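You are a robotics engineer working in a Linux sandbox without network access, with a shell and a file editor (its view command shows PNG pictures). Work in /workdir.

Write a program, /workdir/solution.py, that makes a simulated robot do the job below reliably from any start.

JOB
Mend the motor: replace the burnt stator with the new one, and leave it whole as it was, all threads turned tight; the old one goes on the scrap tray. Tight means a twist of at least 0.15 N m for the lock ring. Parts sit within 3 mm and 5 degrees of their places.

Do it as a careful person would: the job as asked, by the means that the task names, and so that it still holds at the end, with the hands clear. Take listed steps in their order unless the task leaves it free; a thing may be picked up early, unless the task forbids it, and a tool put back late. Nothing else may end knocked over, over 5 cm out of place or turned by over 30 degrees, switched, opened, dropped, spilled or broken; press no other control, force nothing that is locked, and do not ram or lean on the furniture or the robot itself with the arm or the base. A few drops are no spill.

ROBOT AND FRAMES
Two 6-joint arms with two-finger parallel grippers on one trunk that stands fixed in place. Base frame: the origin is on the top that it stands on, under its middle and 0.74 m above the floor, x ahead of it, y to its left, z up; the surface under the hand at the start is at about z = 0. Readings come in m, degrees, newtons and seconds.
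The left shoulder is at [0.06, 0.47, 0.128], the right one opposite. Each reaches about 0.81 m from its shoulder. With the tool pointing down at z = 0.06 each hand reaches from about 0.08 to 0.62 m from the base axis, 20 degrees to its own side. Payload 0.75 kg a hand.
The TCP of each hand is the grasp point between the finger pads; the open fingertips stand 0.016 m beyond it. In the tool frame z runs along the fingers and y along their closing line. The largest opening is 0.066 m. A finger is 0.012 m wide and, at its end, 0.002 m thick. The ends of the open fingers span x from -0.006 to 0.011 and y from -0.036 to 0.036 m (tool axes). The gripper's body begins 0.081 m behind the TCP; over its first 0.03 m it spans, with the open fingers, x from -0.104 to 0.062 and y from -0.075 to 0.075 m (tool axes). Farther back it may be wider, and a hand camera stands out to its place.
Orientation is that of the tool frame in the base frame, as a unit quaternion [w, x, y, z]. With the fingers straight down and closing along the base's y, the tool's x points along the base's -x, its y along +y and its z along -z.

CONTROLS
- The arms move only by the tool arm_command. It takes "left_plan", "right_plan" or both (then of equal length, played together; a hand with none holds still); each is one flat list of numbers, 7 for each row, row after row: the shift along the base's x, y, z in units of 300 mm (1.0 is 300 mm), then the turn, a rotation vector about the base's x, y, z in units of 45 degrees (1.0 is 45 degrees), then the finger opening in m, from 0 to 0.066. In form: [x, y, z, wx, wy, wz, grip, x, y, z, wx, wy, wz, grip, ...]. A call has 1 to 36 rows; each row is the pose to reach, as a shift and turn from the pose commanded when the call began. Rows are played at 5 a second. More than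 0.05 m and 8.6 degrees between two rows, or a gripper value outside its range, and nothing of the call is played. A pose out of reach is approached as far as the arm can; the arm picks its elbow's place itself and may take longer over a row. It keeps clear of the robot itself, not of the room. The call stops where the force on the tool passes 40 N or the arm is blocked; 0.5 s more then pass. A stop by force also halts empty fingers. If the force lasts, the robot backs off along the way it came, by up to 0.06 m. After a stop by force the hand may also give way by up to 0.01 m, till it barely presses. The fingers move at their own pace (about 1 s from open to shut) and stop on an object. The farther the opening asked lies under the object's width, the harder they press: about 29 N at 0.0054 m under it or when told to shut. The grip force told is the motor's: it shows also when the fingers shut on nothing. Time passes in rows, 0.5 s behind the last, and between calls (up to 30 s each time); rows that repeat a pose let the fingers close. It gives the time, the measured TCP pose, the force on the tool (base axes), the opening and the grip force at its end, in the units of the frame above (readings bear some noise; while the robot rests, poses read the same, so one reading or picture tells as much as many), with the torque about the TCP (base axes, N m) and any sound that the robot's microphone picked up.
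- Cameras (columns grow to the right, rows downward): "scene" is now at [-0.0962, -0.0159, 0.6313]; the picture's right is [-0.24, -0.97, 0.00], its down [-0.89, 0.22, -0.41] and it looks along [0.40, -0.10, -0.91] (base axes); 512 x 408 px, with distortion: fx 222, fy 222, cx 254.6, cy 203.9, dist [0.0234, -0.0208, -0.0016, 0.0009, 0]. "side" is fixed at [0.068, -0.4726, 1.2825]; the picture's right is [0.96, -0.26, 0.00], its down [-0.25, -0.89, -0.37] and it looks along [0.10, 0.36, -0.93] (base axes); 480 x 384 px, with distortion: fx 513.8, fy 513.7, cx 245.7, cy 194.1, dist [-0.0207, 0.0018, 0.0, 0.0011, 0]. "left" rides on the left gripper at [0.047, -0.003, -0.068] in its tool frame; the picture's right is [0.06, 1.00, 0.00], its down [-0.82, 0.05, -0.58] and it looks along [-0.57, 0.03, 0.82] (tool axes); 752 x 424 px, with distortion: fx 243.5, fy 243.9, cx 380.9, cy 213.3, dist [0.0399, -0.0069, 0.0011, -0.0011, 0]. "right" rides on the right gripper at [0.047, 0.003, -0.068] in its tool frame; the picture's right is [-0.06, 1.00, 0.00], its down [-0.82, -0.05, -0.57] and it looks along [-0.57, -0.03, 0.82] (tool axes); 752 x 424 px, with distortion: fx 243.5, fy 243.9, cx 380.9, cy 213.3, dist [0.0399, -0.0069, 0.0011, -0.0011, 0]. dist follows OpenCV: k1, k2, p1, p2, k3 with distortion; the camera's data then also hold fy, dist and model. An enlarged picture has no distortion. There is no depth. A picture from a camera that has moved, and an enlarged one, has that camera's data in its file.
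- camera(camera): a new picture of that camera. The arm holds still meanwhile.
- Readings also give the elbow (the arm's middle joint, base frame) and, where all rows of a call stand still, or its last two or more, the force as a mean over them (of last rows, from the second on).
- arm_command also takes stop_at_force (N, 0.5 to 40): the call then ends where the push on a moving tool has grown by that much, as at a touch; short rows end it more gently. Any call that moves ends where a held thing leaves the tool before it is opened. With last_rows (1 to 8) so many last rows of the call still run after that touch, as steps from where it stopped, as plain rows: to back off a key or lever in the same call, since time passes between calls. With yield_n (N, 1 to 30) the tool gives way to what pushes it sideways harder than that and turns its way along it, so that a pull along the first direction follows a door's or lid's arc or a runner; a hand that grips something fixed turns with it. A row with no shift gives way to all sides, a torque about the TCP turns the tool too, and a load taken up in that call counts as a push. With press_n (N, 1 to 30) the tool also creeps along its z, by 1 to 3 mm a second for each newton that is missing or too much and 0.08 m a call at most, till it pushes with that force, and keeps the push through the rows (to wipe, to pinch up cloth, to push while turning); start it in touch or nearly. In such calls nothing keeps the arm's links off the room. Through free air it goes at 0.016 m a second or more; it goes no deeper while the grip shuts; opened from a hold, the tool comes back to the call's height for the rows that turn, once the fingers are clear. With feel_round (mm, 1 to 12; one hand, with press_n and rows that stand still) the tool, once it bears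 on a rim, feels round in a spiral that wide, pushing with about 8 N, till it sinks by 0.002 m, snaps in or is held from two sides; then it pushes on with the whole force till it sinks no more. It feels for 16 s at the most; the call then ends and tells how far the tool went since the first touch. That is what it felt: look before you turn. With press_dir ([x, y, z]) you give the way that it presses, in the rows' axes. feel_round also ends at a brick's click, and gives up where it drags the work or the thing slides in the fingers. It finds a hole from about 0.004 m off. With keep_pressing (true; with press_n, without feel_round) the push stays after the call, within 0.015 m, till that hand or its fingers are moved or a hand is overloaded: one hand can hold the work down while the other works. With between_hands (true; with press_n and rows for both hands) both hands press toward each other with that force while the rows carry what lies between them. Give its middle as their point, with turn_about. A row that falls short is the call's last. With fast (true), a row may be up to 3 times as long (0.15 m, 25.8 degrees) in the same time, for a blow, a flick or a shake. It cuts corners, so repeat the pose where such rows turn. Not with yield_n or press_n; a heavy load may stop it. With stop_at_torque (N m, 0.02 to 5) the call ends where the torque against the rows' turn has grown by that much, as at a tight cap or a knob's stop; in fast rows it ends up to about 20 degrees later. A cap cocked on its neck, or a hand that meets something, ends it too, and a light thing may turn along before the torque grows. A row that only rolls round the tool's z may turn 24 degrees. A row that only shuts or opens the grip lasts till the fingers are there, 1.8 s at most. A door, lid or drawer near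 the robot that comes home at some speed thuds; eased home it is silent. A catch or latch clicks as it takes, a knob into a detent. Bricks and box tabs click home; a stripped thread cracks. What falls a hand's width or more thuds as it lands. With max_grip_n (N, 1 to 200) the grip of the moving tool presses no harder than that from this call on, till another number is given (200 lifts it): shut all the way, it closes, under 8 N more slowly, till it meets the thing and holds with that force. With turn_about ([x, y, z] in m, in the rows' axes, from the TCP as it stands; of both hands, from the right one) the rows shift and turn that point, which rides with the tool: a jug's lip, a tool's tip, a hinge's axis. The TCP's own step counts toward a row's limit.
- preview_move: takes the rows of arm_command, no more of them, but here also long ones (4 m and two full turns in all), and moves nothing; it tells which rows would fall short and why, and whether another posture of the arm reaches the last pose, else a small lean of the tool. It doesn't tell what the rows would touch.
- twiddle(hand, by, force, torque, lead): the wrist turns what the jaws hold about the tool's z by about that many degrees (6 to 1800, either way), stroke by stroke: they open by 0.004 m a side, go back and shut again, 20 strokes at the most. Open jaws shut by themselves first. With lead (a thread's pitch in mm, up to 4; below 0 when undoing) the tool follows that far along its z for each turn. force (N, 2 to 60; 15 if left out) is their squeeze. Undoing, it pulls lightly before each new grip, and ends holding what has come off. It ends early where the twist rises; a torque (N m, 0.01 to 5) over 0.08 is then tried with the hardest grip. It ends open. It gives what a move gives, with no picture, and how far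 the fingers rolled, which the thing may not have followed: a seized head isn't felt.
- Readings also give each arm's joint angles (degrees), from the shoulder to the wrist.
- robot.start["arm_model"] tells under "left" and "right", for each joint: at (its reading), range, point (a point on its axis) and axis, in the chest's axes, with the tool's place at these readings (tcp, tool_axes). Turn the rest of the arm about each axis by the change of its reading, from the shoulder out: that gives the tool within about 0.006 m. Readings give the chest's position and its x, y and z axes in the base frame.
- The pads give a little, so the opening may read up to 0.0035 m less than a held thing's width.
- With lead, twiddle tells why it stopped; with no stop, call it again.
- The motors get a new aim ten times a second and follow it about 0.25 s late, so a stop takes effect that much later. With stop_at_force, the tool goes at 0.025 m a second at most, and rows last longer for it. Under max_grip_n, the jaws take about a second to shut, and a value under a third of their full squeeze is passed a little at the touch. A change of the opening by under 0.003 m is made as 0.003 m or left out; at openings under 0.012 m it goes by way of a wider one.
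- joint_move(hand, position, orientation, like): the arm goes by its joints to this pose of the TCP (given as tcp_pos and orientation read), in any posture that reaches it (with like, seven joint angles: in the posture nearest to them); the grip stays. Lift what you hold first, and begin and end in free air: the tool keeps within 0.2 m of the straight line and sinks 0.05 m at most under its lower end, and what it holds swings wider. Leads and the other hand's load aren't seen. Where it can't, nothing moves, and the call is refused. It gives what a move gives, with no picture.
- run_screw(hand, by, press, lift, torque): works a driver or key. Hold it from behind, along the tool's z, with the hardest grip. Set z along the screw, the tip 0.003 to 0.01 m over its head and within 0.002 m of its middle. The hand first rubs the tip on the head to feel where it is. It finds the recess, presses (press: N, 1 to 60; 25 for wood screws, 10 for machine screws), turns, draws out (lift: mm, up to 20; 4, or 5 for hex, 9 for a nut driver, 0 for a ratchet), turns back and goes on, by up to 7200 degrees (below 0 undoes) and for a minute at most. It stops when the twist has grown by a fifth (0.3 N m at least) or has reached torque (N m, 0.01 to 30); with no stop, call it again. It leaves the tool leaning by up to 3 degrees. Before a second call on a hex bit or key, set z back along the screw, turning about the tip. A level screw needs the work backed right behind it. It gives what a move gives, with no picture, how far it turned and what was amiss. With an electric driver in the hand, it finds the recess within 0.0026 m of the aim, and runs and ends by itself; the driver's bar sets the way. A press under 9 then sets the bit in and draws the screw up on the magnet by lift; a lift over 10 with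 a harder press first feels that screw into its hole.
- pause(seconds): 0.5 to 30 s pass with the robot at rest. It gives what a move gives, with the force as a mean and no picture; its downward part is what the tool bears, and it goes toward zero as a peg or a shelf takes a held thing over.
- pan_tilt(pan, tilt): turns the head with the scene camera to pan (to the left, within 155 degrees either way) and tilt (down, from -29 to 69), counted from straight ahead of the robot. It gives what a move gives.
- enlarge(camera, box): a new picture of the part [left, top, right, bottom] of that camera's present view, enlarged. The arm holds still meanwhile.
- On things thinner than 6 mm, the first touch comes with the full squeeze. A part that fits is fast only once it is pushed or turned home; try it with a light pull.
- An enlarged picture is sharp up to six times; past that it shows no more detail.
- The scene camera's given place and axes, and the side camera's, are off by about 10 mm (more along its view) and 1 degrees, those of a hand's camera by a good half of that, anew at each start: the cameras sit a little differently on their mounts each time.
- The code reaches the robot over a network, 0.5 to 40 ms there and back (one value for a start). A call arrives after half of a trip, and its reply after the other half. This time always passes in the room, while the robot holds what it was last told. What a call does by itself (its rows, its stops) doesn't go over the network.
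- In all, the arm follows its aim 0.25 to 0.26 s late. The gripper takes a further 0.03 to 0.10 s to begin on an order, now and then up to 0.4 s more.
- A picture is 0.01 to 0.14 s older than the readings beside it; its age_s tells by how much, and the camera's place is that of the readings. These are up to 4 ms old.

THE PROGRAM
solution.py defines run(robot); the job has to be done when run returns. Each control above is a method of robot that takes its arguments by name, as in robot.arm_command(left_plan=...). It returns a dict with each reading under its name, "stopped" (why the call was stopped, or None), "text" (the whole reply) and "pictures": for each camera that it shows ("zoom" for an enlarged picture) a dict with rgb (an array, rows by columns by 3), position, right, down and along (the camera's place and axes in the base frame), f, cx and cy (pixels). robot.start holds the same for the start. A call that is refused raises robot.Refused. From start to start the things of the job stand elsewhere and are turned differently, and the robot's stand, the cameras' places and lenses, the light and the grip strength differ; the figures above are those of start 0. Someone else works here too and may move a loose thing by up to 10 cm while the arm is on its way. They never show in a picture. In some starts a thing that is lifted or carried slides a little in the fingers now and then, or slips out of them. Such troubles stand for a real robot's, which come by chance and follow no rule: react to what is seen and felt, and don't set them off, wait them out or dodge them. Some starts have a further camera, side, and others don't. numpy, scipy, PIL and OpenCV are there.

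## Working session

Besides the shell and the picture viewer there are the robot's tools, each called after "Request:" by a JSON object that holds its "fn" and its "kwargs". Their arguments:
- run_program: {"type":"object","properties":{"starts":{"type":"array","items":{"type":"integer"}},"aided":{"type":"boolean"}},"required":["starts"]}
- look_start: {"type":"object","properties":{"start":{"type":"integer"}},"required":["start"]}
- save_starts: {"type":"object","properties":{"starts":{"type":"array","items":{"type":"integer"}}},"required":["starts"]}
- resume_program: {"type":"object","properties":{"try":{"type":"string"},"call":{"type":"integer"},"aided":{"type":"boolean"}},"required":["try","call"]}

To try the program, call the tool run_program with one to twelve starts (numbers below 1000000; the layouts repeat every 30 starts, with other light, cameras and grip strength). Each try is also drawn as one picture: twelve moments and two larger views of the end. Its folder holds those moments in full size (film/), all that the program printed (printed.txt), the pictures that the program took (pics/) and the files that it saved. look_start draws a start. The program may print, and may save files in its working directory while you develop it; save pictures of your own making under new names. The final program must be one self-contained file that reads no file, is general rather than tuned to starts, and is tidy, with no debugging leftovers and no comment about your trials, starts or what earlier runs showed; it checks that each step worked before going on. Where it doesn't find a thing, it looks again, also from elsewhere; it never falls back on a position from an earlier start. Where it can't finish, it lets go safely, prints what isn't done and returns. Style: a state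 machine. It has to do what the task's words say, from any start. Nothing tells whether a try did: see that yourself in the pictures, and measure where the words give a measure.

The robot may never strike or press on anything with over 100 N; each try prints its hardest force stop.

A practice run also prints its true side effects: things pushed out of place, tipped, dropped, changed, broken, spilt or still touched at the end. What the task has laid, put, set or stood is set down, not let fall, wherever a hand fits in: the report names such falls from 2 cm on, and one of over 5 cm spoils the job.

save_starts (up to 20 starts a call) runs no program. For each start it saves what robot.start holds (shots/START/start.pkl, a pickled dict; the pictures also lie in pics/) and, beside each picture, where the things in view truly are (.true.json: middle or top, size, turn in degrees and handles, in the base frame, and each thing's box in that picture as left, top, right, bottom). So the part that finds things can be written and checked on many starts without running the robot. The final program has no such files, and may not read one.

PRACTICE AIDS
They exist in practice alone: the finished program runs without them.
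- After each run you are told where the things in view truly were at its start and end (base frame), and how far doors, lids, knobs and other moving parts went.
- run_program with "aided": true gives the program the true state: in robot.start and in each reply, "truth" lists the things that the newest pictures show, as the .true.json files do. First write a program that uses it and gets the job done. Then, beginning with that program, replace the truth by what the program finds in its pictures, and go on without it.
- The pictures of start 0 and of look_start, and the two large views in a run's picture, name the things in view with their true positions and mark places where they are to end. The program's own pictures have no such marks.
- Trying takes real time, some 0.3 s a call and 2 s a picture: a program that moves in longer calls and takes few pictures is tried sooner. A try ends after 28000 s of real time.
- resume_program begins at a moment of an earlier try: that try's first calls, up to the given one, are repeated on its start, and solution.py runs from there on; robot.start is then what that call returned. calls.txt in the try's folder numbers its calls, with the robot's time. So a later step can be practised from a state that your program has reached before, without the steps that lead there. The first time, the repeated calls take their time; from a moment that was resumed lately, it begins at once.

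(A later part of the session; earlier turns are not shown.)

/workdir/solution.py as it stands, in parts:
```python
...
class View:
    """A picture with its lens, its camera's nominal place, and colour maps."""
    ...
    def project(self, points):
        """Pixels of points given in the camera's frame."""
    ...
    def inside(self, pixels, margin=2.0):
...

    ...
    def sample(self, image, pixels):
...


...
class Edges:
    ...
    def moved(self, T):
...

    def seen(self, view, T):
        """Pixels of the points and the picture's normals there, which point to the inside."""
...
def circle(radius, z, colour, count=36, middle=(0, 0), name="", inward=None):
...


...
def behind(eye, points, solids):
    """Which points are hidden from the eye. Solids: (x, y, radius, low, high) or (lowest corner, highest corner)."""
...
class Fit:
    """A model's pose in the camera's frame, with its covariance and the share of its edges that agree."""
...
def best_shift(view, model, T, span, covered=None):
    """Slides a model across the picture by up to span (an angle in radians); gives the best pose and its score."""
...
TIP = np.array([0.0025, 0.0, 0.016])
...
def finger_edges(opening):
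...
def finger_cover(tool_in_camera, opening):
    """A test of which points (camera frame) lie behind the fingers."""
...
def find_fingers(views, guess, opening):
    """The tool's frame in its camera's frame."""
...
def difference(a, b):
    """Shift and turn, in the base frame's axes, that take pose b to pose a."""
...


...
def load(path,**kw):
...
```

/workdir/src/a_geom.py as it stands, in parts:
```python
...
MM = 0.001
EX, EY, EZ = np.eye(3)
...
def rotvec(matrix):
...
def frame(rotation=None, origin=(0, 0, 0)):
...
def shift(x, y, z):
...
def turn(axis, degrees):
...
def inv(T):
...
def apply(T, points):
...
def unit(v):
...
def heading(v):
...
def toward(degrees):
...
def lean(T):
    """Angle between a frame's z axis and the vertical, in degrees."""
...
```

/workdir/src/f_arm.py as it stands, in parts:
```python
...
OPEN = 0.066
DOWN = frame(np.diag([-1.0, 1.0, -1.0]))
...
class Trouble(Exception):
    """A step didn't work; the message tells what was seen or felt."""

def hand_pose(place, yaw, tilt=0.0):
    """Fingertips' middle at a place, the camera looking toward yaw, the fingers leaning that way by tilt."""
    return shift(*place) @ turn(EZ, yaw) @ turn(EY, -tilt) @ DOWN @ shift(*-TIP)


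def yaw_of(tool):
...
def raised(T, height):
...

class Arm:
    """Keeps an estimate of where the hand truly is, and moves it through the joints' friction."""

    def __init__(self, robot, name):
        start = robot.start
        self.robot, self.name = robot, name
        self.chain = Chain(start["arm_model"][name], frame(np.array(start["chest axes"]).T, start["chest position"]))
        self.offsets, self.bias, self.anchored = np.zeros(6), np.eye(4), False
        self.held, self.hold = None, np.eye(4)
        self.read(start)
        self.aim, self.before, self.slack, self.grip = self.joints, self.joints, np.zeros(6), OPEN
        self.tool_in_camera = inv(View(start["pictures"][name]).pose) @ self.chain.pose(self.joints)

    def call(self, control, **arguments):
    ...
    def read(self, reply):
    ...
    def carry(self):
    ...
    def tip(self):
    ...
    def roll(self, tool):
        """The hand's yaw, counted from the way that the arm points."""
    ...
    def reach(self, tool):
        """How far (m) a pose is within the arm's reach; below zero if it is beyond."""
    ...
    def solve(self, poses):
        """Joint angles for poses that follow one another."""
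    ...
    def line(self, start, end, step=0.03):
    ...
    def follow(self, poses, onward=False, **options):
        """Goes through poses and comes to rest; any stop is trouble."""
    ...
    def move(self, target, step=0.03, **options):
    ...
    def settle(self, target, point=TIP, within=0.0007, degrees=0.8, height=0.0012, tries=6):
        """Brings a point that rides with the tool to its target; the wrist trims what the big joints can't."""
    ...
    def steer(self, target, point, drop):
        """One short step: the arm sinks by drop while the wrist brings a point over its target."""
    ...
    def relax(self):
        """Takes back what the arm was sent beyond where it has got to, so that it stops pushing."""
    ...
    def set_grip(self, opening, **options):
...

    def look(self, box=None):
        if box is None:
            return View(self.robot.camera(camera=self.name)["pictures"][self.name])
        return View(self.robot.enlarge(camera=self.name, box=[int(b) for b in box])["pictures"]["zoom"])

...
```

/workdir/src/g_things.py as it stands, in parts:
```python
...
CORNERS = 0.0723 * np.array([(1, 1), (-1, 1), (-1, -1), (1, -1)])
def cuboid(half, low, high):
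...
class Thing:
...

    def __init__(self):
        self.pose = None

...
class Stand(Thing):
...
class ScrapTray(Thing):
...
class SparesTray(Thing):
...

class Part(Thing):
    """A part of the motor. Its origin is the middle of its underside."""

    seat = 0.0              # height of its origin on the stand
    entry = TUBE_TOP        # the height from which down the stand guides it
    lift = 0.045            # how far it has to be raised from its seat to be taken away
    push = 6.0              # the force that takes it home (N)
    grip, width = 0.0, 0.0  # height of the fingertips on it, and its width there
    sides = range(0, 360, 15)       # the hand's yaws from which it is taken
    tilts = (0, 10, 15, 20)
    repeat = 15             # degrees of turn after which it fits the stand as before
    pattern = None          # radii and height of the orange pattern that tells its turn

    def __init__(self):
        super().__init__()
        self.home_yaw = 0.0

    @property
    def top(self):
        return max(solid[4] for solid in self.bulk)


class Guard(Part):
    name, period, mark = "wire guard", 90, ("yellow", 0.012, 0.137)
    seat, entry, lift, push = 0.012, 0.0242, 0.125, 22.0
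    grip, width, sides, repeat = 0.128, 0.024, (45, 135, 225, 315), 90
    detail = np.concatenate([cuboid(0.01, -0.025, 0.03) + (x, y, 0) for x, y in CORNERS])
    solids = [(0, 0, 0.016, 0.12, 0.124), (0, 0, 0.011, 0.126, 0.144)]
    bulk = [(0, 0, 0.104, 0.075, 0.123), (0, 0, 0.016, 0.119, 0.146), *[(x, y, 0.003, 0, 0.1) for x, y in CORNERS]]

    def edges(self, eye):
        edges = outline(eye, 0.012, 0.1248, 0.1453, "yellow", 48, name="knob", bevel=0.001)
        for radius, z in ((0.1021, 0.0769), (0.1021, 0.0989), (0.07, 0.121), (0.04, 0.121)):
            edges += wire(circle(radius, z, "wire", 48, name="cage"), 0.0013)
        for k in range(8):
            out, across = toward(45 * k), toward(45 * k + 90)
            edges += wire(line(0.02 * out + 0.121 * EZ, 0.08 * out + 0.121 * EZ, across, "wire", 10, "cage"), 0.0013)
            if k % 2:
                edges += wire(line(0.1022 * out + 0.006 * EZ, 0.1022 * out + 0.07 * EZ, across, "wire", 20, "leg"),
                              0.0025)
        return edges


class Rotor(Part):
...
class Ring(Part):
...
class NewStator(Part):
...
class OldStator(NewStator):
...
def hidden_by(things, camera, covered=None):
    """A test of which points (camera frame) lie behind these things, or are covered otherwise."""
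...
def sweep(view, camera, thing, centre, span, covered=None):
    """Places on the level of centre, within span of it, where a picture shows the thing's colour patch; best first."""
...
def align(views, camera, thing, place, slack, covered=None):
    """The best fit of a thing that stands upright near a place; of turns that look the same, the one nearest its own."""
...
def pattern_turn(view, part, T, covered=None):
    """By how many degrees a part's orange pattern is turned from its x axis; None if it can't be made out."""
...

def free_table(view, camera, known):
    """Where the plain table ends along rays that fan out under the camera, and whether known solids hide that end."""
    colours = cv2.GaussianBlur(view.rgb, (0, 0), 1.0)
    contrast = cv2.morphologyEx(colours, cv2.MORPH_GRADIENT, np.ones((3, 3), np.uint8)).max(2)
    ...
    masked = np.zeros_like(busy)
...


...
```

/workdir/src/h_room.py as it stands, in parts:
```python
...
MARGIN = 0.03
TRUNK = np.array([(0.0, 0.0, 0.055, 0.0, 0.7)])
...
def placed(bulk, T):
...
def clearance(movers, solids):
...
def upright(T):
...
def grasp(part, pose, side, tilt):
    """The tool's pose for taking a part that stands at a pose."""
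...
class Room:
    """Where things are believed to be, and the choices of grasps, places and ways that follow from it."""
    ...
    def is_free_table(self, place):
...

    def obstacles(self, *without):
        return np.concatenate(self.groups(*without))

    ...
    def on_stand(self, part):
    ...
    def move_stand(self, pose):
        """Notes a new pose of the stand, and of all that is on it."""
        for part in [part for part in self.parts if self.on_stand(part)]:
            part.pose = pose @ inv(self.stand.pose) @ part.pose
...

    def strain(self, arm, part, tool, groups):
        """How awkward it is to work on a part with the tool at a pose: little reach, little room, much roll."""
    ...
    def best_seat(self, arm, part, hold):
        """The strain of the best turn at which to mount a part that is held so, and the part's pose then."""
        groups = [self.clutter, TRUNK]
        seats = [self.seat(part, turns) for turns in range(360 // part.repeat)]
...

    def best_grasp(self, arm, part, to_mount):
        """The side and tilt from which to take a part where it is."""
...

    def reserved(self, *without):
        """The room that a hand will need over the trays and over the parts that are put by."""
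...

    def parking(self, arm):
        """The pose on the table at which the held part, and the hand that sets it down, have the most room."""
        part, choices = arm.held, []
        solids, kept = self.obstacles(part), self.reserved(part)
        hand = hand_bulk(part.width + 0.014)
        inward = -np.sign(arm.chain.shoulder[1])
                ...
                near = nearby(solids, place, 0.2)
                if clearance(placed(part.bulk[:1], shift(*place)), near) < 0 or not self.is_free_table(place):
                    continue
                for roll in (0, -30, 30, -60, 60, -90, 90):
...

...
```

View /workdir/v/a.png

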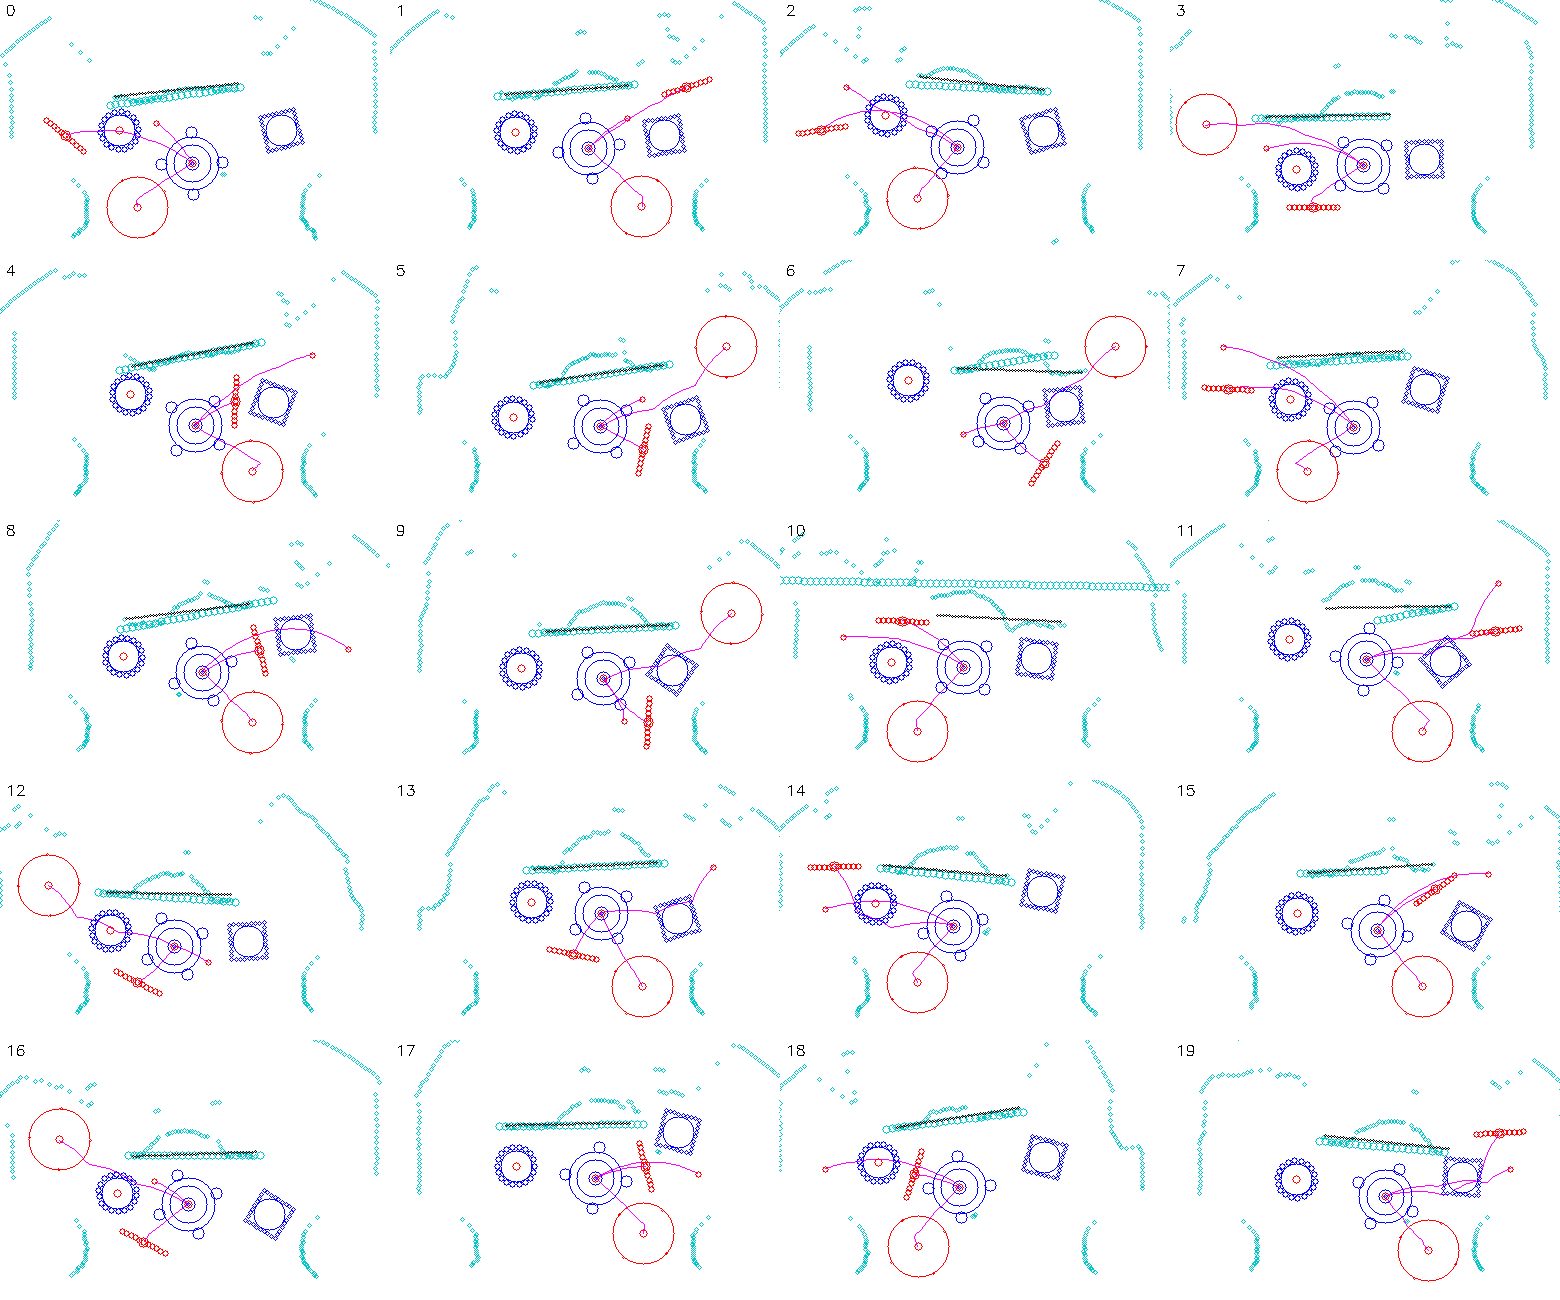

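```bash
cd /workdir && python3 - <<'EOF'
s=open('src/g_things.py').read()
i=s.index('def free_table')
s=s[:i]+'''def survey_maps(view, camera, known):
    """Which pixels show marks or edges, not plain surface, and which show the known solids."""
    colours = cv2.GaussianBlur(view.rgb, (0, 0), 1.0)
    contrast = cv2.morphologyEx(colours, cv2.MORPH_GRADIENT, np.ones((3, 3), np.uint8)).max(2)
    busy = (contrast / (colours.mean(2) + 25) > 0.075).astype(np.float32)
    masked = np.zeros_like(busy)
    for x, y, radius, low, high in known:
        rims = np.concatenate([circle(radius + 0.02, z, "", 16, (x, y)).points for z in (low, high + 0.005)])
        cv2.fillConvexPoly(masked, cv2.convexHull(view.project(apply(inv(camera), rims)).astype(np.int32)), 1)
    return busy * (1 - masked), masked


def table_outline(view, camera, known):
    """Where the plain table ends, along rays that fan out from under the camera."""
    ways = np.array([toward(way) for way in range(-80, 81)])
    points = camera[:3, 3] * (1, 1, 0) + ways[:, None] * np.arange(0.25, 0.95, 0.004)[:, None]
    met = view.sample(survey_maps(view, camera, known)[0], view.project(apply(inv(camera), points))) > 0.5
    met[:, -1] = True
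    return points[np.arange(len(ways)), ndimage.median_filter(met.argmax(1), 5)]


def find_leaflet(view, camera, known):
    """The pose at which the leaflet's sheet best covers a printed area with plain surroundings, and how well."""
    busy, masked = survey_maps(view, camera, known)
    printed = cv2.morphologyEx(busy, cv2.MORPH_CLOSE, cv2.getStructuringElement(cv2.MORPH_ELLIPSE, (21, 21)))
    printed = cv2.GaussianBlur(cv2.morphologyEx(printed, cv2.MORPH_OPEN, np.ones((7, 7), np.uint8)), (0, 0), 2)
    places = np.stack(np.meshgrid(np.arange(0.25, 0.65, 0.01), np.arange(-0.3, 0.3, 0.01), [0]), -1).reshape(-1, 1, 3)
    best = (0.0, None)
    for yaw in range(-24, 25, 3):
        means = []
        for beyond in (-0.02, 0.02):
            pixels = view.project(apply(inv(camera), places + apply(turn(EZ, yaw), Leaflet.border(beyond))))
            shows = (1 - view.sample(masked, pixels)) * view.inside(pixels)
            means.append((view.sample(printed, pixels) * shows).sum(1) / (shows.sum(1) + 3))
        score = means[0] - means[1]
        if score.max() > best[0]:
            best = (score.max(), shift(*places[score.argmax(), 0]) @ turn(EZ, yaw))
    return best
'''
s=s.replace('''class Part(Thing):''','''class Leaflet(Thing):
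    """A stiff sheet that leans back from its origin, the middle of its foot."""

    name, half_width, length, up = "leaflet", 0.21, 0.297, np.array([0.454, 0.0, 0.891])
    bulk = [(depth, y, 0.02, 0, min(0.27, 0.02 + 2 * depth))
            for y in np.linspace(-0.21, 0.21, 17) for depth in np.arange(0.005, 0.19, 0.02)]

    @classmethod
    def border(cls, beyond):
        """Points on a line that runs at some distance round the sheet."""
        half, shares = (cls.half_width + beyond) * EY, np.linspace(0, 1, 20)[:, None]
        foot, top = -beyond * (EX if beyond > 0 else cls.up), (cls.length + beyond) * cls.up
        corners = [foot - half, foot + half, top + half, top - half]
        return np.concatenate([a + shares * (b - a) for a, b in zip(corners, np.roll(corners, 1, 0))])


class Part(Thing):''')
s=s.replace('''    detail = np.concatenate([cuboid(0.01, -0.025, 0.03) + (x, y, 0) for x, y in CORNERS])''','''    detail = np.concatenate([cuboid(0.012, 0.125, 0.146), *[cuboid(0.01, -0.02, 0.03) + (x, y, 0) for x, y in CORNERS]])''')
open('src/g_things.py','w').write(s)

s=open('src/h_room.py').read()
a=s.index('    def __init__(self):\n        self.stand'); b=s.index('    def obstacles')
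s=s[:a]+'''    def __init__(self, shoulders):
        self.stand, self.scrap, self.spares, self.leaflet = Stand(), ScrapTray(), SparesTray(), Leaflet()
        self.guard, self.rotor, self.ring, self.old, self.new = Guard(), Rotor(), Ring(), OldStator(), NewStator()
        self.parts = [self.guard, self.rotor, self.ring, self.old, self.new]
        self.bases = np.array([(x, y, 0.1, 0, 0.17) for x, y, _ in shoulders])
        self.table = np.zeros((0, 3))       # the outline of the free table

    def things(self, *without):
        return [thing for thing in [self.stand, self.scrap, self.spares, self.leaflet, *self.parts]
                if thing.pose is not None and thing not in without]

    def groups(self, *without):
        return [placed(thing.bulk, thing.pose) for thing in self.things(*without)] + [TRUNK, self.bases]

'''+s[b:]
s=s.replace("groups = [self.clutter, TRUNK]","groups = self.groups(self.stand, *self.parts)")
s=s.replace('''        solids, kept = self.obstacles(part), self.reserved(part)
''','''        solids = np.concatenate([self.obstacles(part), [(x, y, 0.005, 0, 0.03) for x, y, _ in self.table]])
        kept, outline = self.reserved(part), self.table[:, :2].astype(np.float32)
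''')
s=s.replace('''                if clearance(placed(part.bulk[:1], shift(*place)), near) < 0 or not self.is_free_table(place):
''','''                if (cv2.pointPolygonTest(outline, place[:2].tolist(), False) < 0
                        or clearance(placed(part.bulk[:1], shift(*place)), near) < 0):
''')
open('src/h_room.py','w').write(s)

s=open('src/f_arm.py').read()
s=s.replace('''def hand_pose(''','''class Eye:
    """A camera of the robot."""

    def __init__(self, robot, name):
        self.robot, self.name = robot, name

    def look(self):
        return View(self.robot.camera(camera=self.name)["pictures"][self.name])

    def closer(self, view, points):
        """The picture and, if it shows more, an enlargement round some points of the camera's frame."""
        pixels, size = view.project(points), np.array([view.width, view.height], float)
        pixels = pixels[view.inside(pixels) & (points[:, 2] > 0.02)]
        if len(pixels) < 2:
            return [view]
        low, high = pixels.min(0), pixels.max(0)
        share = max((1.1 * (high - low) / size).max(), 1 / 6)
        if share > 0.7:
            return [view]
        corner = np.clip((low + high - share * size) / 2, 0, (1 - share) * size)
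        box = [int(round(pixel)) for pixel in (*corner, *(corner + share * size))]
        return [view, View(self.robot.enlarge(camera=self.name, box=box)["pictures"]["zoom"])]

    def cover(self):
        return None


class Head(Eye):
    def __init__(self, robot):
        super().__init__(robot, "scene")
        self.told, self.error = np.eye(4), np.eye(4)

    def look(self):
        view = super().look()
        self.told = view.pose
        return view

    def camera(self):
        return self.told @ self.error


def hand_pose(''')
s=s.replace("class Arm:","class Arm(Eye):")
s=s.replace('''        start = robot.start
        self.robot, self.name = robot, name
''','''        super().__init__(robot, name)
        start = robot.start
''')
a=s.index('    def look(self, box=None):')
s=s[:a]+'''    def feel(self, way, force, distance):
        """Goes up (way 1) or down (-1) in short steps till it is held back by a force. Tells whether it was."""
        start, free, was = self.pose(), None, self.tip()[2]
        for step in range(1, int(distance / 0.002) + 1):
            self.play(self.solve([raised(start, 0.002 * way * step)]), onward=step > 1)
            against, height = -way * self.force[2], self.tip()[2]
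            behind_aim = way * (self.pose(self.aim) - self.pose())[2, 3]
            if free is None or way * (height - was) > 0.0012:
                free = against if free is None else min(against, free + 1.0)
            elif against - free > force or behind_aim > 0.003 + force / 700:
                return True
            was = height
        return False

    def holds(self, part):
        return part.width - 0.004 < self.opening < part.width + 0.002

    def cover(self):
        return finger_cover(self.tool_in_camera, self.opening)
'''
open('src/f_arm.py','w').write(s)
EOF
cat > src/i_sight.py <<'EOF'


# ---------------------------------------------------------------- keeping the room up to date from pictures

GOOD = 0.55     # the share of a model's edges that has to agree with a picture


class Lost(Trouble):
    def __init__(self, thing):
        super().__init__(f"the {thing.name} isn't seen where it was expected")
        self.thing = thing


class Sight:
    def __init__(self, room):
        self.room = room

    def hidden(self, eye, thing):
        return hidden_by([other for other in self.room.things(thing) if other.solids], eye.camera(), eye.cover())

    def note(self, eye, views, thing, fit):
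        """Takes a fit as a thing's pose."""
        room, pose = self.room, upright(eye.camera() @ fit.pose)
        if thing is room.stand:
            pose[2, 3] = 0.0
            room.move_stand(pose)
            return
        thing.pose = pose
        if thing in room.parts:
            if room.on_stand(thing):
                thing.pose[:2, 3] = room.stand.place[:2]
            self.note_turn(eye, views, thing)

    def note_turn(self, eye, views, part):
        """Takes a part's turn from its pattern, as the sharpest picture that holds all of it shows it."""
        if part.pattern:
            T, hidden = inv(eye.camera()) @ part.pose, self.hidden(eye, part)
            rim = apply(T, circle(part.pattern[0][-1], part.pattern[1], "").points)
            view = views[-1] if views[-1].inside(views[-1].project(rim)).mean() > 0.8 else views[0]
            part.pose = part.pose @ turn(EZ, pattern_turn(view, part, T, hidden) or 0)

    def search(self, eye, view, thing, centre, span, tries=4):
        """Looks for a thing within span of a place, first where nothing else is known. Gives its fit, or None."""
        camera, hidden = eye.camera(), self.hidden(eye, thing)
        places = sweep(view, camera, thing, centre, span, hidden)[:25]
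        taken = behind(camera[:3, 3], places + thing.mark[2] * EZ, self.room.obstacles(thing))
        slack = [0.02, 0.02, 0.01 if isinstance(eye, Arm) or thing.period else 0.003, 1.5, 1.5, 10]
        for place in places[np.argsort(taken, kind="stable")][:tries]:
            views = eye.closer(view, apply(inv(camera), place + thing.detail))
            fit = align(views, camera, thing, place, slack, hidden)
            if fit.share() > GOOD:
                self.note(eye, views, thing, fit)
                return fit
        return None

    def locate(self, arm, part, views=None):
        """Measures the pose of a part that is about where it is believed to be. Tells whether it is there."""
        camera, hidden = arm.camera(), self.hidden(arm, part)
        guess, slack = inv(camera) @ part.pose, [0.01, 0.01, 0.005, 1, 1, 5]
        views = views or arm.closer(arm.look(), apply(guess, part.detail))
        fit = refine(views, part.model, guess, slack, [20, 12, 8, 5, 4], hidden)
        if fit.share() < GOOD + 0.15:
            fit = max(fit, align(views, camera, part, part.place, slack, hidden), key=Fit.share)
        if fit.share() > GOOD:
            self.note(arm, views, part, fit)
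        return fit.share() > GOOD

    def fingers(self, arm):
        """Measures how the hand's camera sits on the hand."""
        views = arm.closer(arm.look(), apply(arm.tool_in_camera, finger_edges(arm.opening).points))
        fit = find_fingers(views, arm.tool_in_camera, arm.opening)
        if fit.share() > 0.7:
            arm.tool_in_camera = fit.pose
        return fit.share() > 0.7

    def stand(self, arm, detail=None):
        """Measures the hand's pose against the stand, enlarging round some points. Gives the pictures."""
        stand, view = self.room.stand, arm.look()
        hidden, guess, slack = self.hidden(arm, stand), inv(arm.camera()) @ stand.pose, [0.005] * 3 + [1.5] * 3
        fit = refine([view], stand.model, guess, slack, [30, 20, 12, 8, 5], hidden)
        if fit.share() < GOOD + 0.15:
            tries = [best_shift(view, stand.model, shift(*(scale * guess[:3, 3])) @ turn(unit(guess[:3, 3]), roll)
                                @ frame(guess[:3, :3]), 0.2, hidden) for roll in (-5, 0, 5) for scale in (0.92, 1, 1.08)]
            fit = max([fit] + [refine([view], stand.model, pose, [0.03] * 3 + [5] * 3, [40, 25, 15, 8, 5], hidden, guess)
                               for pose, _ in sorted(tries, key=lambda t: -t[1])[:3]], key=Fit.share)
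        if fit.share() < GOOD:
            raise Lost(stand)
        views = [view] if detail is None else arm.closer(view, apply(fit.pose @ inv(stand.pose), detail))
        fit = refine(views, stand.model, fit.pose, slack, [8, 5, 4], hidden)
        if arm.anchored and np.linalg.norm((fit.pose - guess)[:3, 3]) > 0.015:
            self.note(arm, views, stand, fit)
        arm.anchor(stand.pose @ inv(fit.pose) @ arm.tool_in_camera)
        return views

    def hold(self, arm, views=None):
        """Measures how the held part sits in the fingers, where it may have slid or turned."""
        part, guess, cover = arm.held, arm.tool_in_camera @ arm.hold, arm.cover()
        views = views or arm.closer(arm.look(), apply(guess, part.detail))
        fit = refine(views, part.model, guess, [0.002] * 3 + [2] * 3, [20, 12, 8, 5, 4], cover)
        if fit.share() < GOOD + 0.15:
            for swing in (0, -5, 5, -10, 10, -20, 20):
                swung = arm.tool_in_camera @ shift(*TIP) @ turn(EY, swing) @ shift(*-TIP) @ arm.hold
                start = best_shift(views[0], part.model, swung, 0.08, cover)[0]
                other = refine(views, part.model, start, [0.005] * 3 + [3, 3, 8], [30, 20, 12, 8, 5, 4], cover, swung)
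                fit = other if other.share() > fit.share() + 0.03 else fit
        if fit.share() > GOOD - 0.1:
            arm.hold = inv(arm.tool_in_camera) @ fit.pose
            arm.carry()
EOF
cat > src/j_job.py <<'EOF'


# ---------------------------------------------------------------- what the hands can do

HOVER = 0.05
WHOLE_TABLE = np.array([0.3, 0.0, 0.0]), (0.36, 0.6)


class Worker:
    def __init__(self, robot):
        self.robot, self.head = robot, Head(robot)
        self.arms = self.left, self.right = Arm(robot, "left"), Arm(robot, "right")
        self.room = Room([arm.chain.shoulder for arm in self.arms])
        self.sight, self.busy = Sight(self.room), set(self.arms)

    def travel(self, arm, goal):
        """Goes straight up, over whatever is in the way, and straight down to a goal. The other arm makes room."""
        for other in self.busy - {arm}:
            self.rest(other)
        self.busy.add(arm)
        self.fly(arm, goal)

    def fly(self, arm, goal):
        way = self.room.way(arm, goal)
        for leg in ([arm.pose(), way[0]], way, [way[-1], goal]):
            if np.abs(leg[-1] - leg[0]).max() > 0.002:
                arm.follow([pose for a, b in zip(leg, leg[1:]) for pose in arm.line(a, b, 0.025)])

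    def rest(self, arm):
        """Takes a hand to straight ahead of its shoulder, where it is out of the way and hides nothing."""
        if arm in self.busy:
            place = arm.chain.shoulder * (1, 1, 0) + (0.31, 0, max(0.25, arm.tip()[2] * (not arm.anchored)))
            level = turn(EZ, -yaw_of(arm.pose())) @ frame(arm.pose()[:3, :3]) if arm.held else DOWN
            self.fly(arm, shift(*place) @ level @ shift(*-TIP))
            self.busy.remove(arm)

    def nearer_arm(self, place):
        return min(self.arms, key=lambda arm: np.linalg.norm(place - arm.chain.shoulder))

    def view_pose(self, arm, place, height):
        """A pose from which the hand's camera sees a place, as near over it as the arm reaches with ease."""
        way = heading(place - arm.chain.shoulder)
        poses = [hand_pose(place * (1, 1, 0) + height * EZ - back * toward(way), way, tilt)
                 for back in (0.0, 0.04, 0.08, 0.12, 0.16) for tilt in (0, 10, 20)]
        return max(poses, key=lambda pose: min(arm.reach(pose), 0.02))

    def overview(self, pan=0):
        for arm in self.arms:
            self.rest(arm)
        self.robot.pan_tilt(pan=pan, tilt=58)
        return self.head.look()

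    def find(self, thing):
        """Searches the whole table for a thing: with the head, then with the hands' cameras."""
        for pan in (0, 20, -20):
            if self.sight.search(self.head, self.overview(pan), thing, *WHOLE_TABLE):
                return
        places = [np.array([x, y, 0.0]) for y in (0.0, 0.2, 0.42, -0.2, -0.42) for x in (0.15, 0.33) if x > abs(y) / 2]
        if thing.pose is not None:
            places = [thing.place * (1, 1, 0)] + sorted(places, key=lambda place: np.linalg.norm(place - thing.place))
        for place in places:
            arm = self.nearer_arm(place)
            if not arm.held:
                arm.set_grip(OPEN)
                self.travel(arm, self.view_pose(arm, place, 0.2))
                if self.sight.search(arm, arm.look(), thing, place, (0.2, 0.2), 2):
                    return
        raise Trouble(f"the {thing.name} isn't seen anywhere")

    def anchor(self, arm):
        """Calibrates an arm on the stand before its first work."""
        if not arm.anchored:
            self.travel(arm, self.view_pose(arm, self.room.stand.place, 0.21))
            self.sight.stand(arm)

    def examine(self, arm, part):
        """Measures where a part is from close by. Tells whether it was seen."""
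        if not self.room.on_stand(part):
            return self.sight.locate(arm, part)
        views = self.sight.stand(arm, apply(part.pose, part.detail))
        return self.sight.locate(arm, part, views)

    def take(self, arm, part, to_mount=False):
        """Grips a part where it is now, and pulls it clear if that is on the stand."""
        if arm.held is not part:
            self.grip(arm, part, *self.approach(arm, part, to_mount))
        if self.room.on_stand(part):
            arm.move(raised(arm.pose(), part.entry + 0.008 - part.place[2]), 0.004)

    def approach(self, arm, part, to_mount=False):
        """Brings the open hand over a part, following it if it has been moved. Gives the side and tilt to take it by."""
        self.anchor(arm)
        arm.set_grip(OPEN)
        for _ in range(4):
            side, tilt = self.room.best_grasp(arm, part, to_mount)
            planned = grasp(part, part.pose, side, tilt)
            self.travel(arm, raised(planned, HOVER))
            if self.room.on_stand(part):
                self.sight.note_turn(arm, self.sight.stand(arm), part)
            elif not self.sight.search(arm, arm.look(), part, part.place, (0.13, 0.13), 2):
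                raise Lost(part)
            change = difference(grasp(part, part.pose, side, tilt), planned)
            if np.linalg.norm(change[:3]) < 0.02 and abs(change[5]) < np.radians(16):
                return side, tilt
        raise Trouble(f"the {part.name} doesn't stay in one place")

    def grip(self, arm, part, side, tilt):
        """From over a part: looks once more, brings the fingers round it and shuts them."""
        arm.set_grip(part.width + 0.014)
        arm.move(raised(grasp(part, part.pose, side, tilt), part.top - part.grip + 0.008), 0.015)
        yaw = part.yaw + side
        if not self.examine(arm, part) and not self.room.on_stand(part):
            raise Lost(part)
        target = grasp(part, part.pose, side if part.repeat > 30 else yaw - part.yaw, tilt)
        arm.move(target, 0.008)
        arm.settle(target)
        if np.linalg.norm(arm.miss(target)[:3]) > 0.004:
            raise Trouble(f"the fingers don't get round the {part.name}")
        arm.set_grip(0.0)
        if not arm.holds(part):
            raise Trouble(f"the fingers shut to {arm.opening / MM:.0f} mm, which isn't the {part.name}")
        arm.held, arm.hold = part, inv(arm.pose()) @ part.pose

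    def release(self, arm, height):
        """Opens the fingers a little and draws the hand up."""
        part, arm.held = arm.held, None
        part.pose = upright(part.pose)
        arm.set_grip(part.width + 0.014)
        arm.move(raised(arm.pose(), height), 0.008)

    def set_down(self, arm, pose):
        """From over a pose: lowers the held part till it stands there, lets go and checks that it does."""
        part = arm.held
        self.sight.hold(arm)
        arm.move(raised(pose, 0.012) @ inv(arm.hold), 0.01)
        if not arm.feel(-1, 3.0, 0.034):
            raise Trouble(f"nothing bears the {part.name} where it was to stand")
        arm.relax()
        self.release(arm, part.top - part.grip + 0.015)
        if not self.sight.locate(arm, part):
            raise Lost(part)

    def put_by(self, arm):
        pose = self.room.parking(arm)
        self.travel(arm, raised(pose, MARGIN) @ inv(arm.hold))
        self.set_down(arm, pose)

    def put_on_tray(self, arm):
        tray = self.room.scrap
        for _ in range(4):
            pose = self.room.best_drop(arm, tray.place + tray.floor * EZ)
            self.travel(arm, raised(pose, HOVER + 0.02) @ inv(arm.hold))
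            if not self.sight.search(arm, arm.look(), tray, tray.place, (0.13, 0.13), 2):
                raise Lost(tray)
            if np.hypot(*(tray.place - pose[:3, 3])[:2]) < 0.025:
                pose[:3, 3] = tray.place + tray.floor * EZ
                arm.move(raised(pose, HOVER) @ inv(arm.hold))
                return self.set_down(arm, pose)
        raise Trouble("the scrap tray doesn't stay in one place")

    def mount(self, arm):
        """Puts the held part on the stand, pushes it as far as it goes and lets go."""
        part, stand = arm.held, self.room.stand
        seat = inv(stand.pose) @ self.room.best_seat(arm, part, arm.hold)[1]

        def at(height):
            return raised(stand.pose @ seat, height - part.seat) @ inv(arm.hold)

        def look():
            detail = np.concatenate([apply(pose, part.detail) for pose in (part.pose, stand.pose @ seat)])
            self.sight.hold(arm, self.sight.stand(arm, detail))

        for _ in range(3):
            self.travel(arm, at(part.seat + part.lift))
            look()
            if np.hypot(*(part.place - stand.place)[:2]) < 0.015:
                break
        arm.move(at(part.seat + part.lift))
        for _ in range(4):
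            arm.move(at(part.entry + 0.01), 0.01)
            look()
            arm.settle(at(part.entry + 0.007), arm.hold[:3, 3], within=0.001, height=0.003, tries=3)
            look()
            if self.enter(arm, at(part.entry)):
                break
            arm.move(raised(arm.pose(), 0.008), 0.004)
        else:
            raise Trouble(f"the {part.name} doesn't find its way onto the stand")
        arm.feel(-1, part.push, part.entry - part.seat + 0.04)
        arm.relax()
        self.release(arm, part.top - part.grip + 0.012)

    def enter(self, arm, target):
        """Lowers the held part past the stand's entry, steering it all the way. Tells whether it went in."""
        part, blocked = arm.held, 0
        for _ in range(24):
            miss = arm.miss(target, arm.hold[:3, 3])
            if miss[2] > 0.004:
                return True
            height, drop = part.place[2], blocked % 2 == 0 and np.hypot(*miss[:2]) < 0.0008 + 0.3 * max(-miss[2], 0)
            arm.steer(target, arm.hold[:3, 3], 0.002 * drop)
            blocked = blocked + 1 if height - part.place[2] < 0.0005 and (drop or blocked % 2) else 0
            if blocked > 8:
                break
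        return False

    def check_seat(self, arm, part, height):
        """Looks whether a part sits on the stand, no higher than it should."""
        part.pose[:2, 3] = self.room.stand.place[:2]
        if not self.examine(arm, part) or not self.room.on_stand(part):
            raise Lost(part)
        if part.place[2] > height + 0.0013:
            raise Trouble(f"the {part.name} sits {(part.place[2] - height) / MM:.1f} mm too high")

    def grip_ring(self, arm, roll):
        """Takes a fresh grip on the ring on the stand, with the wrist rolled for a stroke."""
        ring = self.room.ring
        self.grip(arm, ring, heading(ring.place - arm.chain.shoulder) + roll - ring.yaw, 0)

    def twist(self, arm, start, angles, lean_on):
        """Turns the hand from its pose at the grip about the thread, following the pitch and leaning along it."""
        axis = shift(*self.room.stand.place)
        way = arm.solve([axis @ turn(EZ, angle) @ inv(axis) @ raised(start, Ring.pitch * angle / 360 + lean_on)
                         for angle in angles])
        arm.play(way, onward=True)
        return np.hypot(*(arm.held.place - self.room.stand.place)[:2])

    def unscrew(self, arm):
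        """Turns the ring, stroke by stroke, till a light pull lifts it off."""
        ring = self.room.ring
        self.approach(arm, ring)
        for _ in range(8):
            self.grip_ring(arm, -150)
            start = arm.pose()
            for angles in np.split(np.arange(7.5, 301, 7.5), 4):
                if self.twist(arm, start, angles, 0.0015) > 0.004:
                    break
            if ring.place[2] > ring.thread_start - 0.0012 and not arm.feel(1, 3.0, 0.014):
                return
            self.release(arm, 0.008)
        raise Trouble("the lock ring doesn't come off its thread")

    def screw_tight(self, arm):
        """Runs the ring down and goes on till the twist, less the wrist's own friction, is well above tight."""
        ring = self.room.ring
        self.approach(arm, ring)
        start, readings = arm.pose(), []
        for step in range(1, 6):
            arm.play(arm.solve([start @ turn(EZ, 3 * step)]) * 2, onward=step > 1)
            readings.append(arm.torque[2])
        friction, twists = np.mean(readings[1:]), [0.0, 0.0]
        for _ in range(9):
            self.grip_ring(arm, 150)
            start, angle, slow = arm.pose(), 0, 0
            while angle < 300 and slow < 16 and sorted(twists)[-2] < 0.24:
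                step = 3 if slow else 10
                off = self.twist(arm, start, [-angle - step / 2, -angle - step], -0.0015)
                angle += step
                twists.append(arm.torque[2] - friction)
                slow = slow + 1 if max(twists[-7 if slow else -1:]) > 0.13 else 0
                if off > 0.0035:
                    break
            self.release(arm, 0.008)
            if sorted(twists)[-2] >= 0.24 or sum(twist > 0.19 for twist in twists) >= 8:
                return
        raise Trouble(f"the lock ring took a twist of only {sorted(twists)[-2]:.2f} N m")


# ---------------------------------------------------------------- the job, as a state machine

class State(enum.Enum):
    SURVEY = "find the things"
    GUARD_OFF = "take the guard off"
    ROTOR_OFF = "pull the rotor off"
    RING_OFF = "unscrew the lock ring"
    SCRAP_STATOR = "put the burnt stator on the scrap tray"
    FIT_STATOR = "fit the new stator"
    RING_ON = "put the lock ring on"
    TIGHTEN = "turn the lock ring tight"
    ROTOR_ON = "push the rotor on"
    GUARD_ON = "push the guard on"
    WITHDRAW = "take the hands away"
    RECOVER = "get back to a safe pose"
    GIVE_UP = "let go"
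    END = "end"


STEPS = list(State)[:list(State).index(State.RECOVER)]
ATTEMPTS = 6


class Job(Worker):
    """Each state has the method of its name, which starts from wherever things are and checks its own result."""

    def __init__(self, robot):
        super().__init__(robot)
        self.state = self.step = State.SURVEY
        self.trouble, self.attempts, self.main = None, 0, self.right

    def advance(self):
        """Carries out the present state and goes over to the next."""
        state = self.state
        try:
            getattr(self, state.name.lower())()
        except Trouble as trouble:
            print(f"Trying to {state.value}: {trouble}.")
            self.trouble, self.attempts = trouble, self.attempts + 1
            following = State.RECOVER if self.attempts < ATTEMPTS else State.GIVE_UP
        else:
            following = self.step
            if state is self.step:
                following = self.step = (STEPS + [State.END])[STEPS.index(state) + 1]
                self.attempts = 0
        self.state = State.END if state is State.GIVE_UP else following

    def survey(self):
        room, head = self.room, self.head
        view = self.overview()
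        for arm in self.arms:
            if not self.sight.fingers(arm):
                arm.move(arm.pose() @ turn(EZ, 40))
                if not self.sight.fingers(arm):
                    raise Trouble(f"the {arm.name} camera doesn't make out its fingers")
        fit = self.sight.search(head, view, room.stand, *WHOLE_TABLE)
        if fit:
            head.error = inv(head.told) @ room.stand.pose @ inv(fit.pose)
        else:
            self.find(room.stand)
            view = self.overview()
        for part in (room.guard, room.rotor, room.ring, room.old):
            part.pose = room.seat(part)
        self.sight.note_turn(head, [view], room.rotor)
        room.leaflet.pose = find_leaflet(view, head.camera(), room.obstacles(room.leaflet))[1]
        for thing in (room.scrap, room.new):
            if not self.sight.search(head, view, thing, *WHOLE_TABLE):
                self.find(thing)
                view = self.overview()
        room.spares.pose = shift(*room.new.place * (1, 1, 0))
        room.table = table_outline(view, head.camera(), np.concatenate(room.groups(room.leaflet)[:-2]))
        self.main = self.nearer_arm(room.stand.place)

    def guard_off(self):
        self.take(self.main, self.room.guard)
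        self.put_by(self.main)

    def rotor_off(self):
        rotor = self.room.rotor
        if self.room.on_stand(rotor) and not self.main.held:
            self.grip(self.main, rotor, *self.approach(self.main, rotor))
            rotor.home_yaw = rotor.yaw - self.room.stand.yaw
        self.take(self.main, rotor)
        self.put_by(self.main)

    def ring_off(self):
        if self.room.on_stand(self.room.ring) and not self.main.held:
            self.unscrew(self.main)
        self.take(self.main, self.room.ring)
        self.put_by(self.main)

    def scrap_stator(self):
        self.take(self.right, self.room.old)
        self.put_on_tray(self.right)

    def refit(self, arm, part, height):
        self.take(arm, part, to_mount=True)
        self.mount(arm)
        self.check_seat(arm, part, height)

    def fit_stator(self):
        self.refit(self.left, self.room.new, NewStator.seat)

    def ring_on(self):
        self.refit(self.main, self.room.ring, Ring.thread_start)

    def tighten(self):
        self.screw_tight(self.main)
        self.check_seat(self.main, self.room.ring, Ring.seat)

    def rotor_on(self):
        self.refit(self.main, self.room.rotor, Rotor.seat)

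    def guard_on(self):
        self.refit(self.main, self.room.guard, Guard.seat)

    def withdraw(self):
        for arm in self.arms:
            self.rest(arm)

    def recover(self):
        """Frees the hands from what they may be caught on, and finds again what was lost."""
        lost = [self.trouble.thing] if isinstance(self.trouble, Lost) else []
        for arm in self.busy:
            arm.call("pause", seconds=1.0)
            part = arm.held
            if part and not arm.holds(part):
                arm.held = None
                lost.append(part)
            if arm.held and self.room.on_stand(part):
                arm.relax()
                self.release(arm, 0.03)
            else:
                if not arm.held:
                    arm.set_grip(min(OPEN, max(arm.opening + 0.012, 0.035)))
                arm.move(raised(arm.pose(), 0.03 * (arm.tip()[2] < 0.2)), 0.01)
        for thing in lost:
            self.find(thing)

    def give_up(self):
        print("Not done: " + "; ".join(step.value for step in STEPS[STEPS.index(self.step):-1]) + ".")
        for arm in self.arms:
            if arm.held and arm.holds(arm.held):
                if self.room.on_stand(arm.held):
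                    self.release(arm, 0.03)
                else:
                    self.put_by(arm)
        self.withdraw()


def run(robot):
    job = Job(robot)
    while job.state is not State.END:
        job.advance()
EOF
sed -i '1s/^/import enum\n\n/' src/a_geom.py
python3 - <<'EOF'
s=open('/workdir/src/h_room.py').read()
s=s.replace('''    def reserved(self''','''    def best_drop(self, arm, place):
        """The held part's pose at a place, turned so that the hand has the most room."""
        part, groups = arm.held, self.groups(arm.held)
        return min((shift(*place) @ turn(EZ, yaw) for yaw in range(0, 360, 15)),
                   key=lambda pose: self.strain(arm, part, pose @ inv(arm.hold), groups))

    def reserved(self''')
s=s.replace('''        for part in [part for part in self.parts if self.on_stand(part)]:''','''        for part in list(filter(self.on_stand, self.parts)):''')
open('/workdir/src/h_room.py','w').write(s)
EOF
cat > harness.py <<'EOF'


# ================= development harness
import pickle, io, time, glob, os, traceback
np.set_printoptions(precision=4, suppress=True, linewidth=200)
H=dict(robot=None,calls=0,truth={},fits=[])
class Counting:
    def __init__(s,robot): s.r=robot; s.start=robot.start; s.Refused=robot.Refused
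    def __getattr__(s,name):
        def f(**kw):
            H['calls']+=1; r=getattr(s.r,name)(**kw)
            if isinstance(r.get('truth'),list):
                for t in r['truth']:
                    if 'centre' in t: H['truth'][t['name']]=t
            if 'time' in r: H['t']=r['time']
            for l in r.get('text','').split('\n'):
                if l.startswith(('heard','stopped')) or 'out of reach' in l: print(f"      [{H['calls']}] {l[:200]}")
            return r
        return f
class Pk(pickle.Pickler):
    def persistent_id(s,o):
        if o is H['robot']: return 'robot'
        if isinstance(o,type) and globals().get(o.__name__) is o: return o.__name__
class Unpk(pickle.Unpickler):
    def persistent_load(s,p): return H['robot'] if p=='robot' else globals()[p]
def keep(job,tag):
    rep=[a.reply for a in job.arms]; tr=job.trouble; job.trouble=None
    for a in job.arms: a.reply={}
    Pk(open(f"job_{H['calls']}_{tag}.pkl",'wb')).dump((job,tr and (str(tr),getattr(tr,'thing',None)))); job.trouble=tr
    for a,r in zip(job.arms,rep): a.reply=r
def mm(v): return (np.asarray(v)*1000).round(1)
def brief(a):
    T=a.pose(); s=f"{a.name[0]} tip={mm(a.tip())} roll={a.roll(T):.0f} lean={np.degrees(rotvec(turn(EZ,-yaw_of(T))@T@inv(DOWN)))[:2].round(1)} F={a.force} w={a.opening}"
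    if a.held: s+=f' part={mm(a.held.place)} lean {lean(a.held.pose):.1f} yaw {a.held.yaw:.1f}'
    return s
def spy(cls,name,after,before=None):
    orig=getattr(cls,name)
    def f(*a,**k):
        pre=before(*a,**k) if before else None
        H['fits']=[] if cls is Sight else H['fits']
        r=orig(*a,**k); s=after(pre,r,*a,**k)
        if s: print(f"  [{H['calls']}] {name}: {s}")
        return r
    setattr(cls,name,f)
_refine=refine
def refine(views,model,*a,**k):
    f=_refine(views,model,*a,**k); H['fits'].append(f); H['views']=views; return f
def shares(): return f"{max([f.share() for f in H['fits'][-3:]],default=0):.2f}/{len(H['fits'])}"
REC=[]
def rec(tag,eye,thing,pre):
    if H.get('record') and 'views' in H:
        REC.append(dict(tag=tag,call=H['calls'],hand=eye.name,thing=type(thing).__name__,pre=pre,pose=thing.pose,cam=eye.camera(),tic=getattr(eye,'tool_in_camera',None),opening=getattr(eye,'opening',0),
            room={type(t).__name__:t.pose for t in H['job'].room.things()}))
        pickle.dump(REC,open('rec.pkl','wb'))
def th(t): return f'{t.name} '+('-' if t.pose is None else f'{mm(t.place)} yaw {t.yaw:.1f}')
def cp(t): return None if t.pose is None else t.pose.copy()
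def mv(p,t): return '' if p is None else f'moved {mm(t.place-p[:3,3])}'
spy(Sight,'search',lambda p,r,s,eye,v,t,*a,**k:(rec('search',eye,t,p),f'{eye.name} {bool(r)} {shares()} {th(t)} {mv(p,t)}')[1],lambda s,eye,v,t,*a,**k:cp(t))
spy(Sight,'locate',lambda p,r,s,a,t,*x:(rec('locate',a,t,p),f'{r} {shares()} {th(t)} {mv(p,t)}')[1],lambda s,a,t,*x:cp(t))
spy(Sight,'fingers',lambda p,r,s,a:f'{a.name} {shares()} {mm(difference(a.tool_in_camera,p)[:3])}',lambda s,a:a.tool_in_camera)
spy(Sight,'stand',lambda p,r,s,a,*x:(rec('stand',a,s.room.stand,p),f"{H['fits'][-1].share():.2f}/{len(H['fits'])} corr {mm(difference(a.pose(),p)[:3])} {np.degrees(difference(a.pose(),p)[3:]).round(1)} {th(s.room.stand)}")[1],lambda s,a,*x:a.pose())
spy(Sight,'hold',lambda p,r,s,a,*x:(rec('hold',a,a.held,p),f"{shares()} {mm(difference(a.hold,p)[:3])} {np.degrees(difference(a.hold,p)[3:]).round(1)} {brief(a)}")[1],lambda s,a,*x:a.hold)
spy(Worker,'fly',lambda p,r,s,a,g:f'miss {mm(a.miss(g)[:3])} '+brief(a))
spy(Worker,'grip',lambda p,r,s,a,part,side,tilt:f'tilt {tilt} hold {mm(apply(a.hold,part.grip*EZ)-TIP)} '+brief(a))
spy(Worker,'release',lambda p,r,s,a,h:p,lambda s,a,h:brief(a))
def trace(a): H['trace'].append(f"{a.held.place[2]*1000:.1f}:{a.force[2]:.0f}" if a.held else '')
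_play=Arm.play
def play(a,*x,**k):
    r=_play(a,*x,**k)
    if H.get('mode')=='feel' and a.held: H['trace'].append(f"{a.held.place[2]*1000:.1f}:{a.force[2]:.0f}")
    if H.get('mode')=='enter' and a.held: e=mm(a.held.place-H['job'].room.stand.place-a.held.entry*EZ); H['trace'].append(f"({e[0]},{e[1]},{e[2]}){a.force[2]:.0f}")
    return r
Arm.play=play
def begin(m):
    def f(*a,**k): H['mode']=m; H['trace']=[]
    return f
def end(p,r,*a,**k): H['mode']=None; return f'{r} '+' '.join(H['trace'])
spy(Arm,'feel',end,begin('feel')); spy(Worker,'enter',end,begin('enter'))
_twist=Worker.twist
def twist(s,a,start,angles,l):
    r=_twist(s,a,start,angles,l); print(f"{angles[-1]:.0f}:{a.torque[2]:.2f}/{r*1000:.1f}",end=' '); return r
Worker.twist=twist
def run(robot):
    R=H['robot']=Counting(robot); H['record']=True
    if RESUME:
        job,tr=Unpk(open(glob.glob(f'/workdir/runs/{RESUME[0]}/job_{RESUME[1]}_*.pkl')[0],'rb')).load(); H['calls']=RESUME[1]
        if tr: job.trouble=Lost(tr[1]) if tr[1] else Trouble(tr[0])
    else: job=Job(R)
    H['job']=job; t0=time.time()
    if 'custom' in globals(): return custom(job)
    while job.state is not State.END and job.state.name!=STOP and job.attempts<MAXTRY:
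        print(f"== {job.state.name} call {H['calls']} t={H.get('t')} real {time.time()-t0:.0f}s cpu {time.process_time():.0f}s"); job.advance(); keep(job,job.state.name)
    print(f"== {job.state.name} call {H['calls']} t={H.get('t')} real {time.time()-t0:.0f}s cpu {time.process_time():.0f}s")
    for t in job.room.things(): print('  believed',th(t))
EOF
cat > dev.sh <<'EOF'
#!/bin/bash
# usage: dev.sh STOP MAXTRY [RUN CALL] [extra files]
cd /workdir; R=None; [ -n "$3" ] && [ "$3" != "-" ] && R="('$3',$4)"
(cat src/*.py harness.py "${@:5}"; echo "STOP='$1'; MAXTRY=$2; RESUME=$R") > solution.py; python3 -m py_compile solution.py
EOF
chmod +x dev.sh
cat > e.py <<'EOF'
def custom(job):
    job.advance(); keep(job,job.state.name)
    for t in job.room.things(): print('  believed',th(t))
    for a in (job.left,job.right):
        job.anchor(a)
EOF
./dev.sh END 1 - - e.py; python3 -m pyflakes solution.py 2>/dev/null | head
```

```text
(no output)
```

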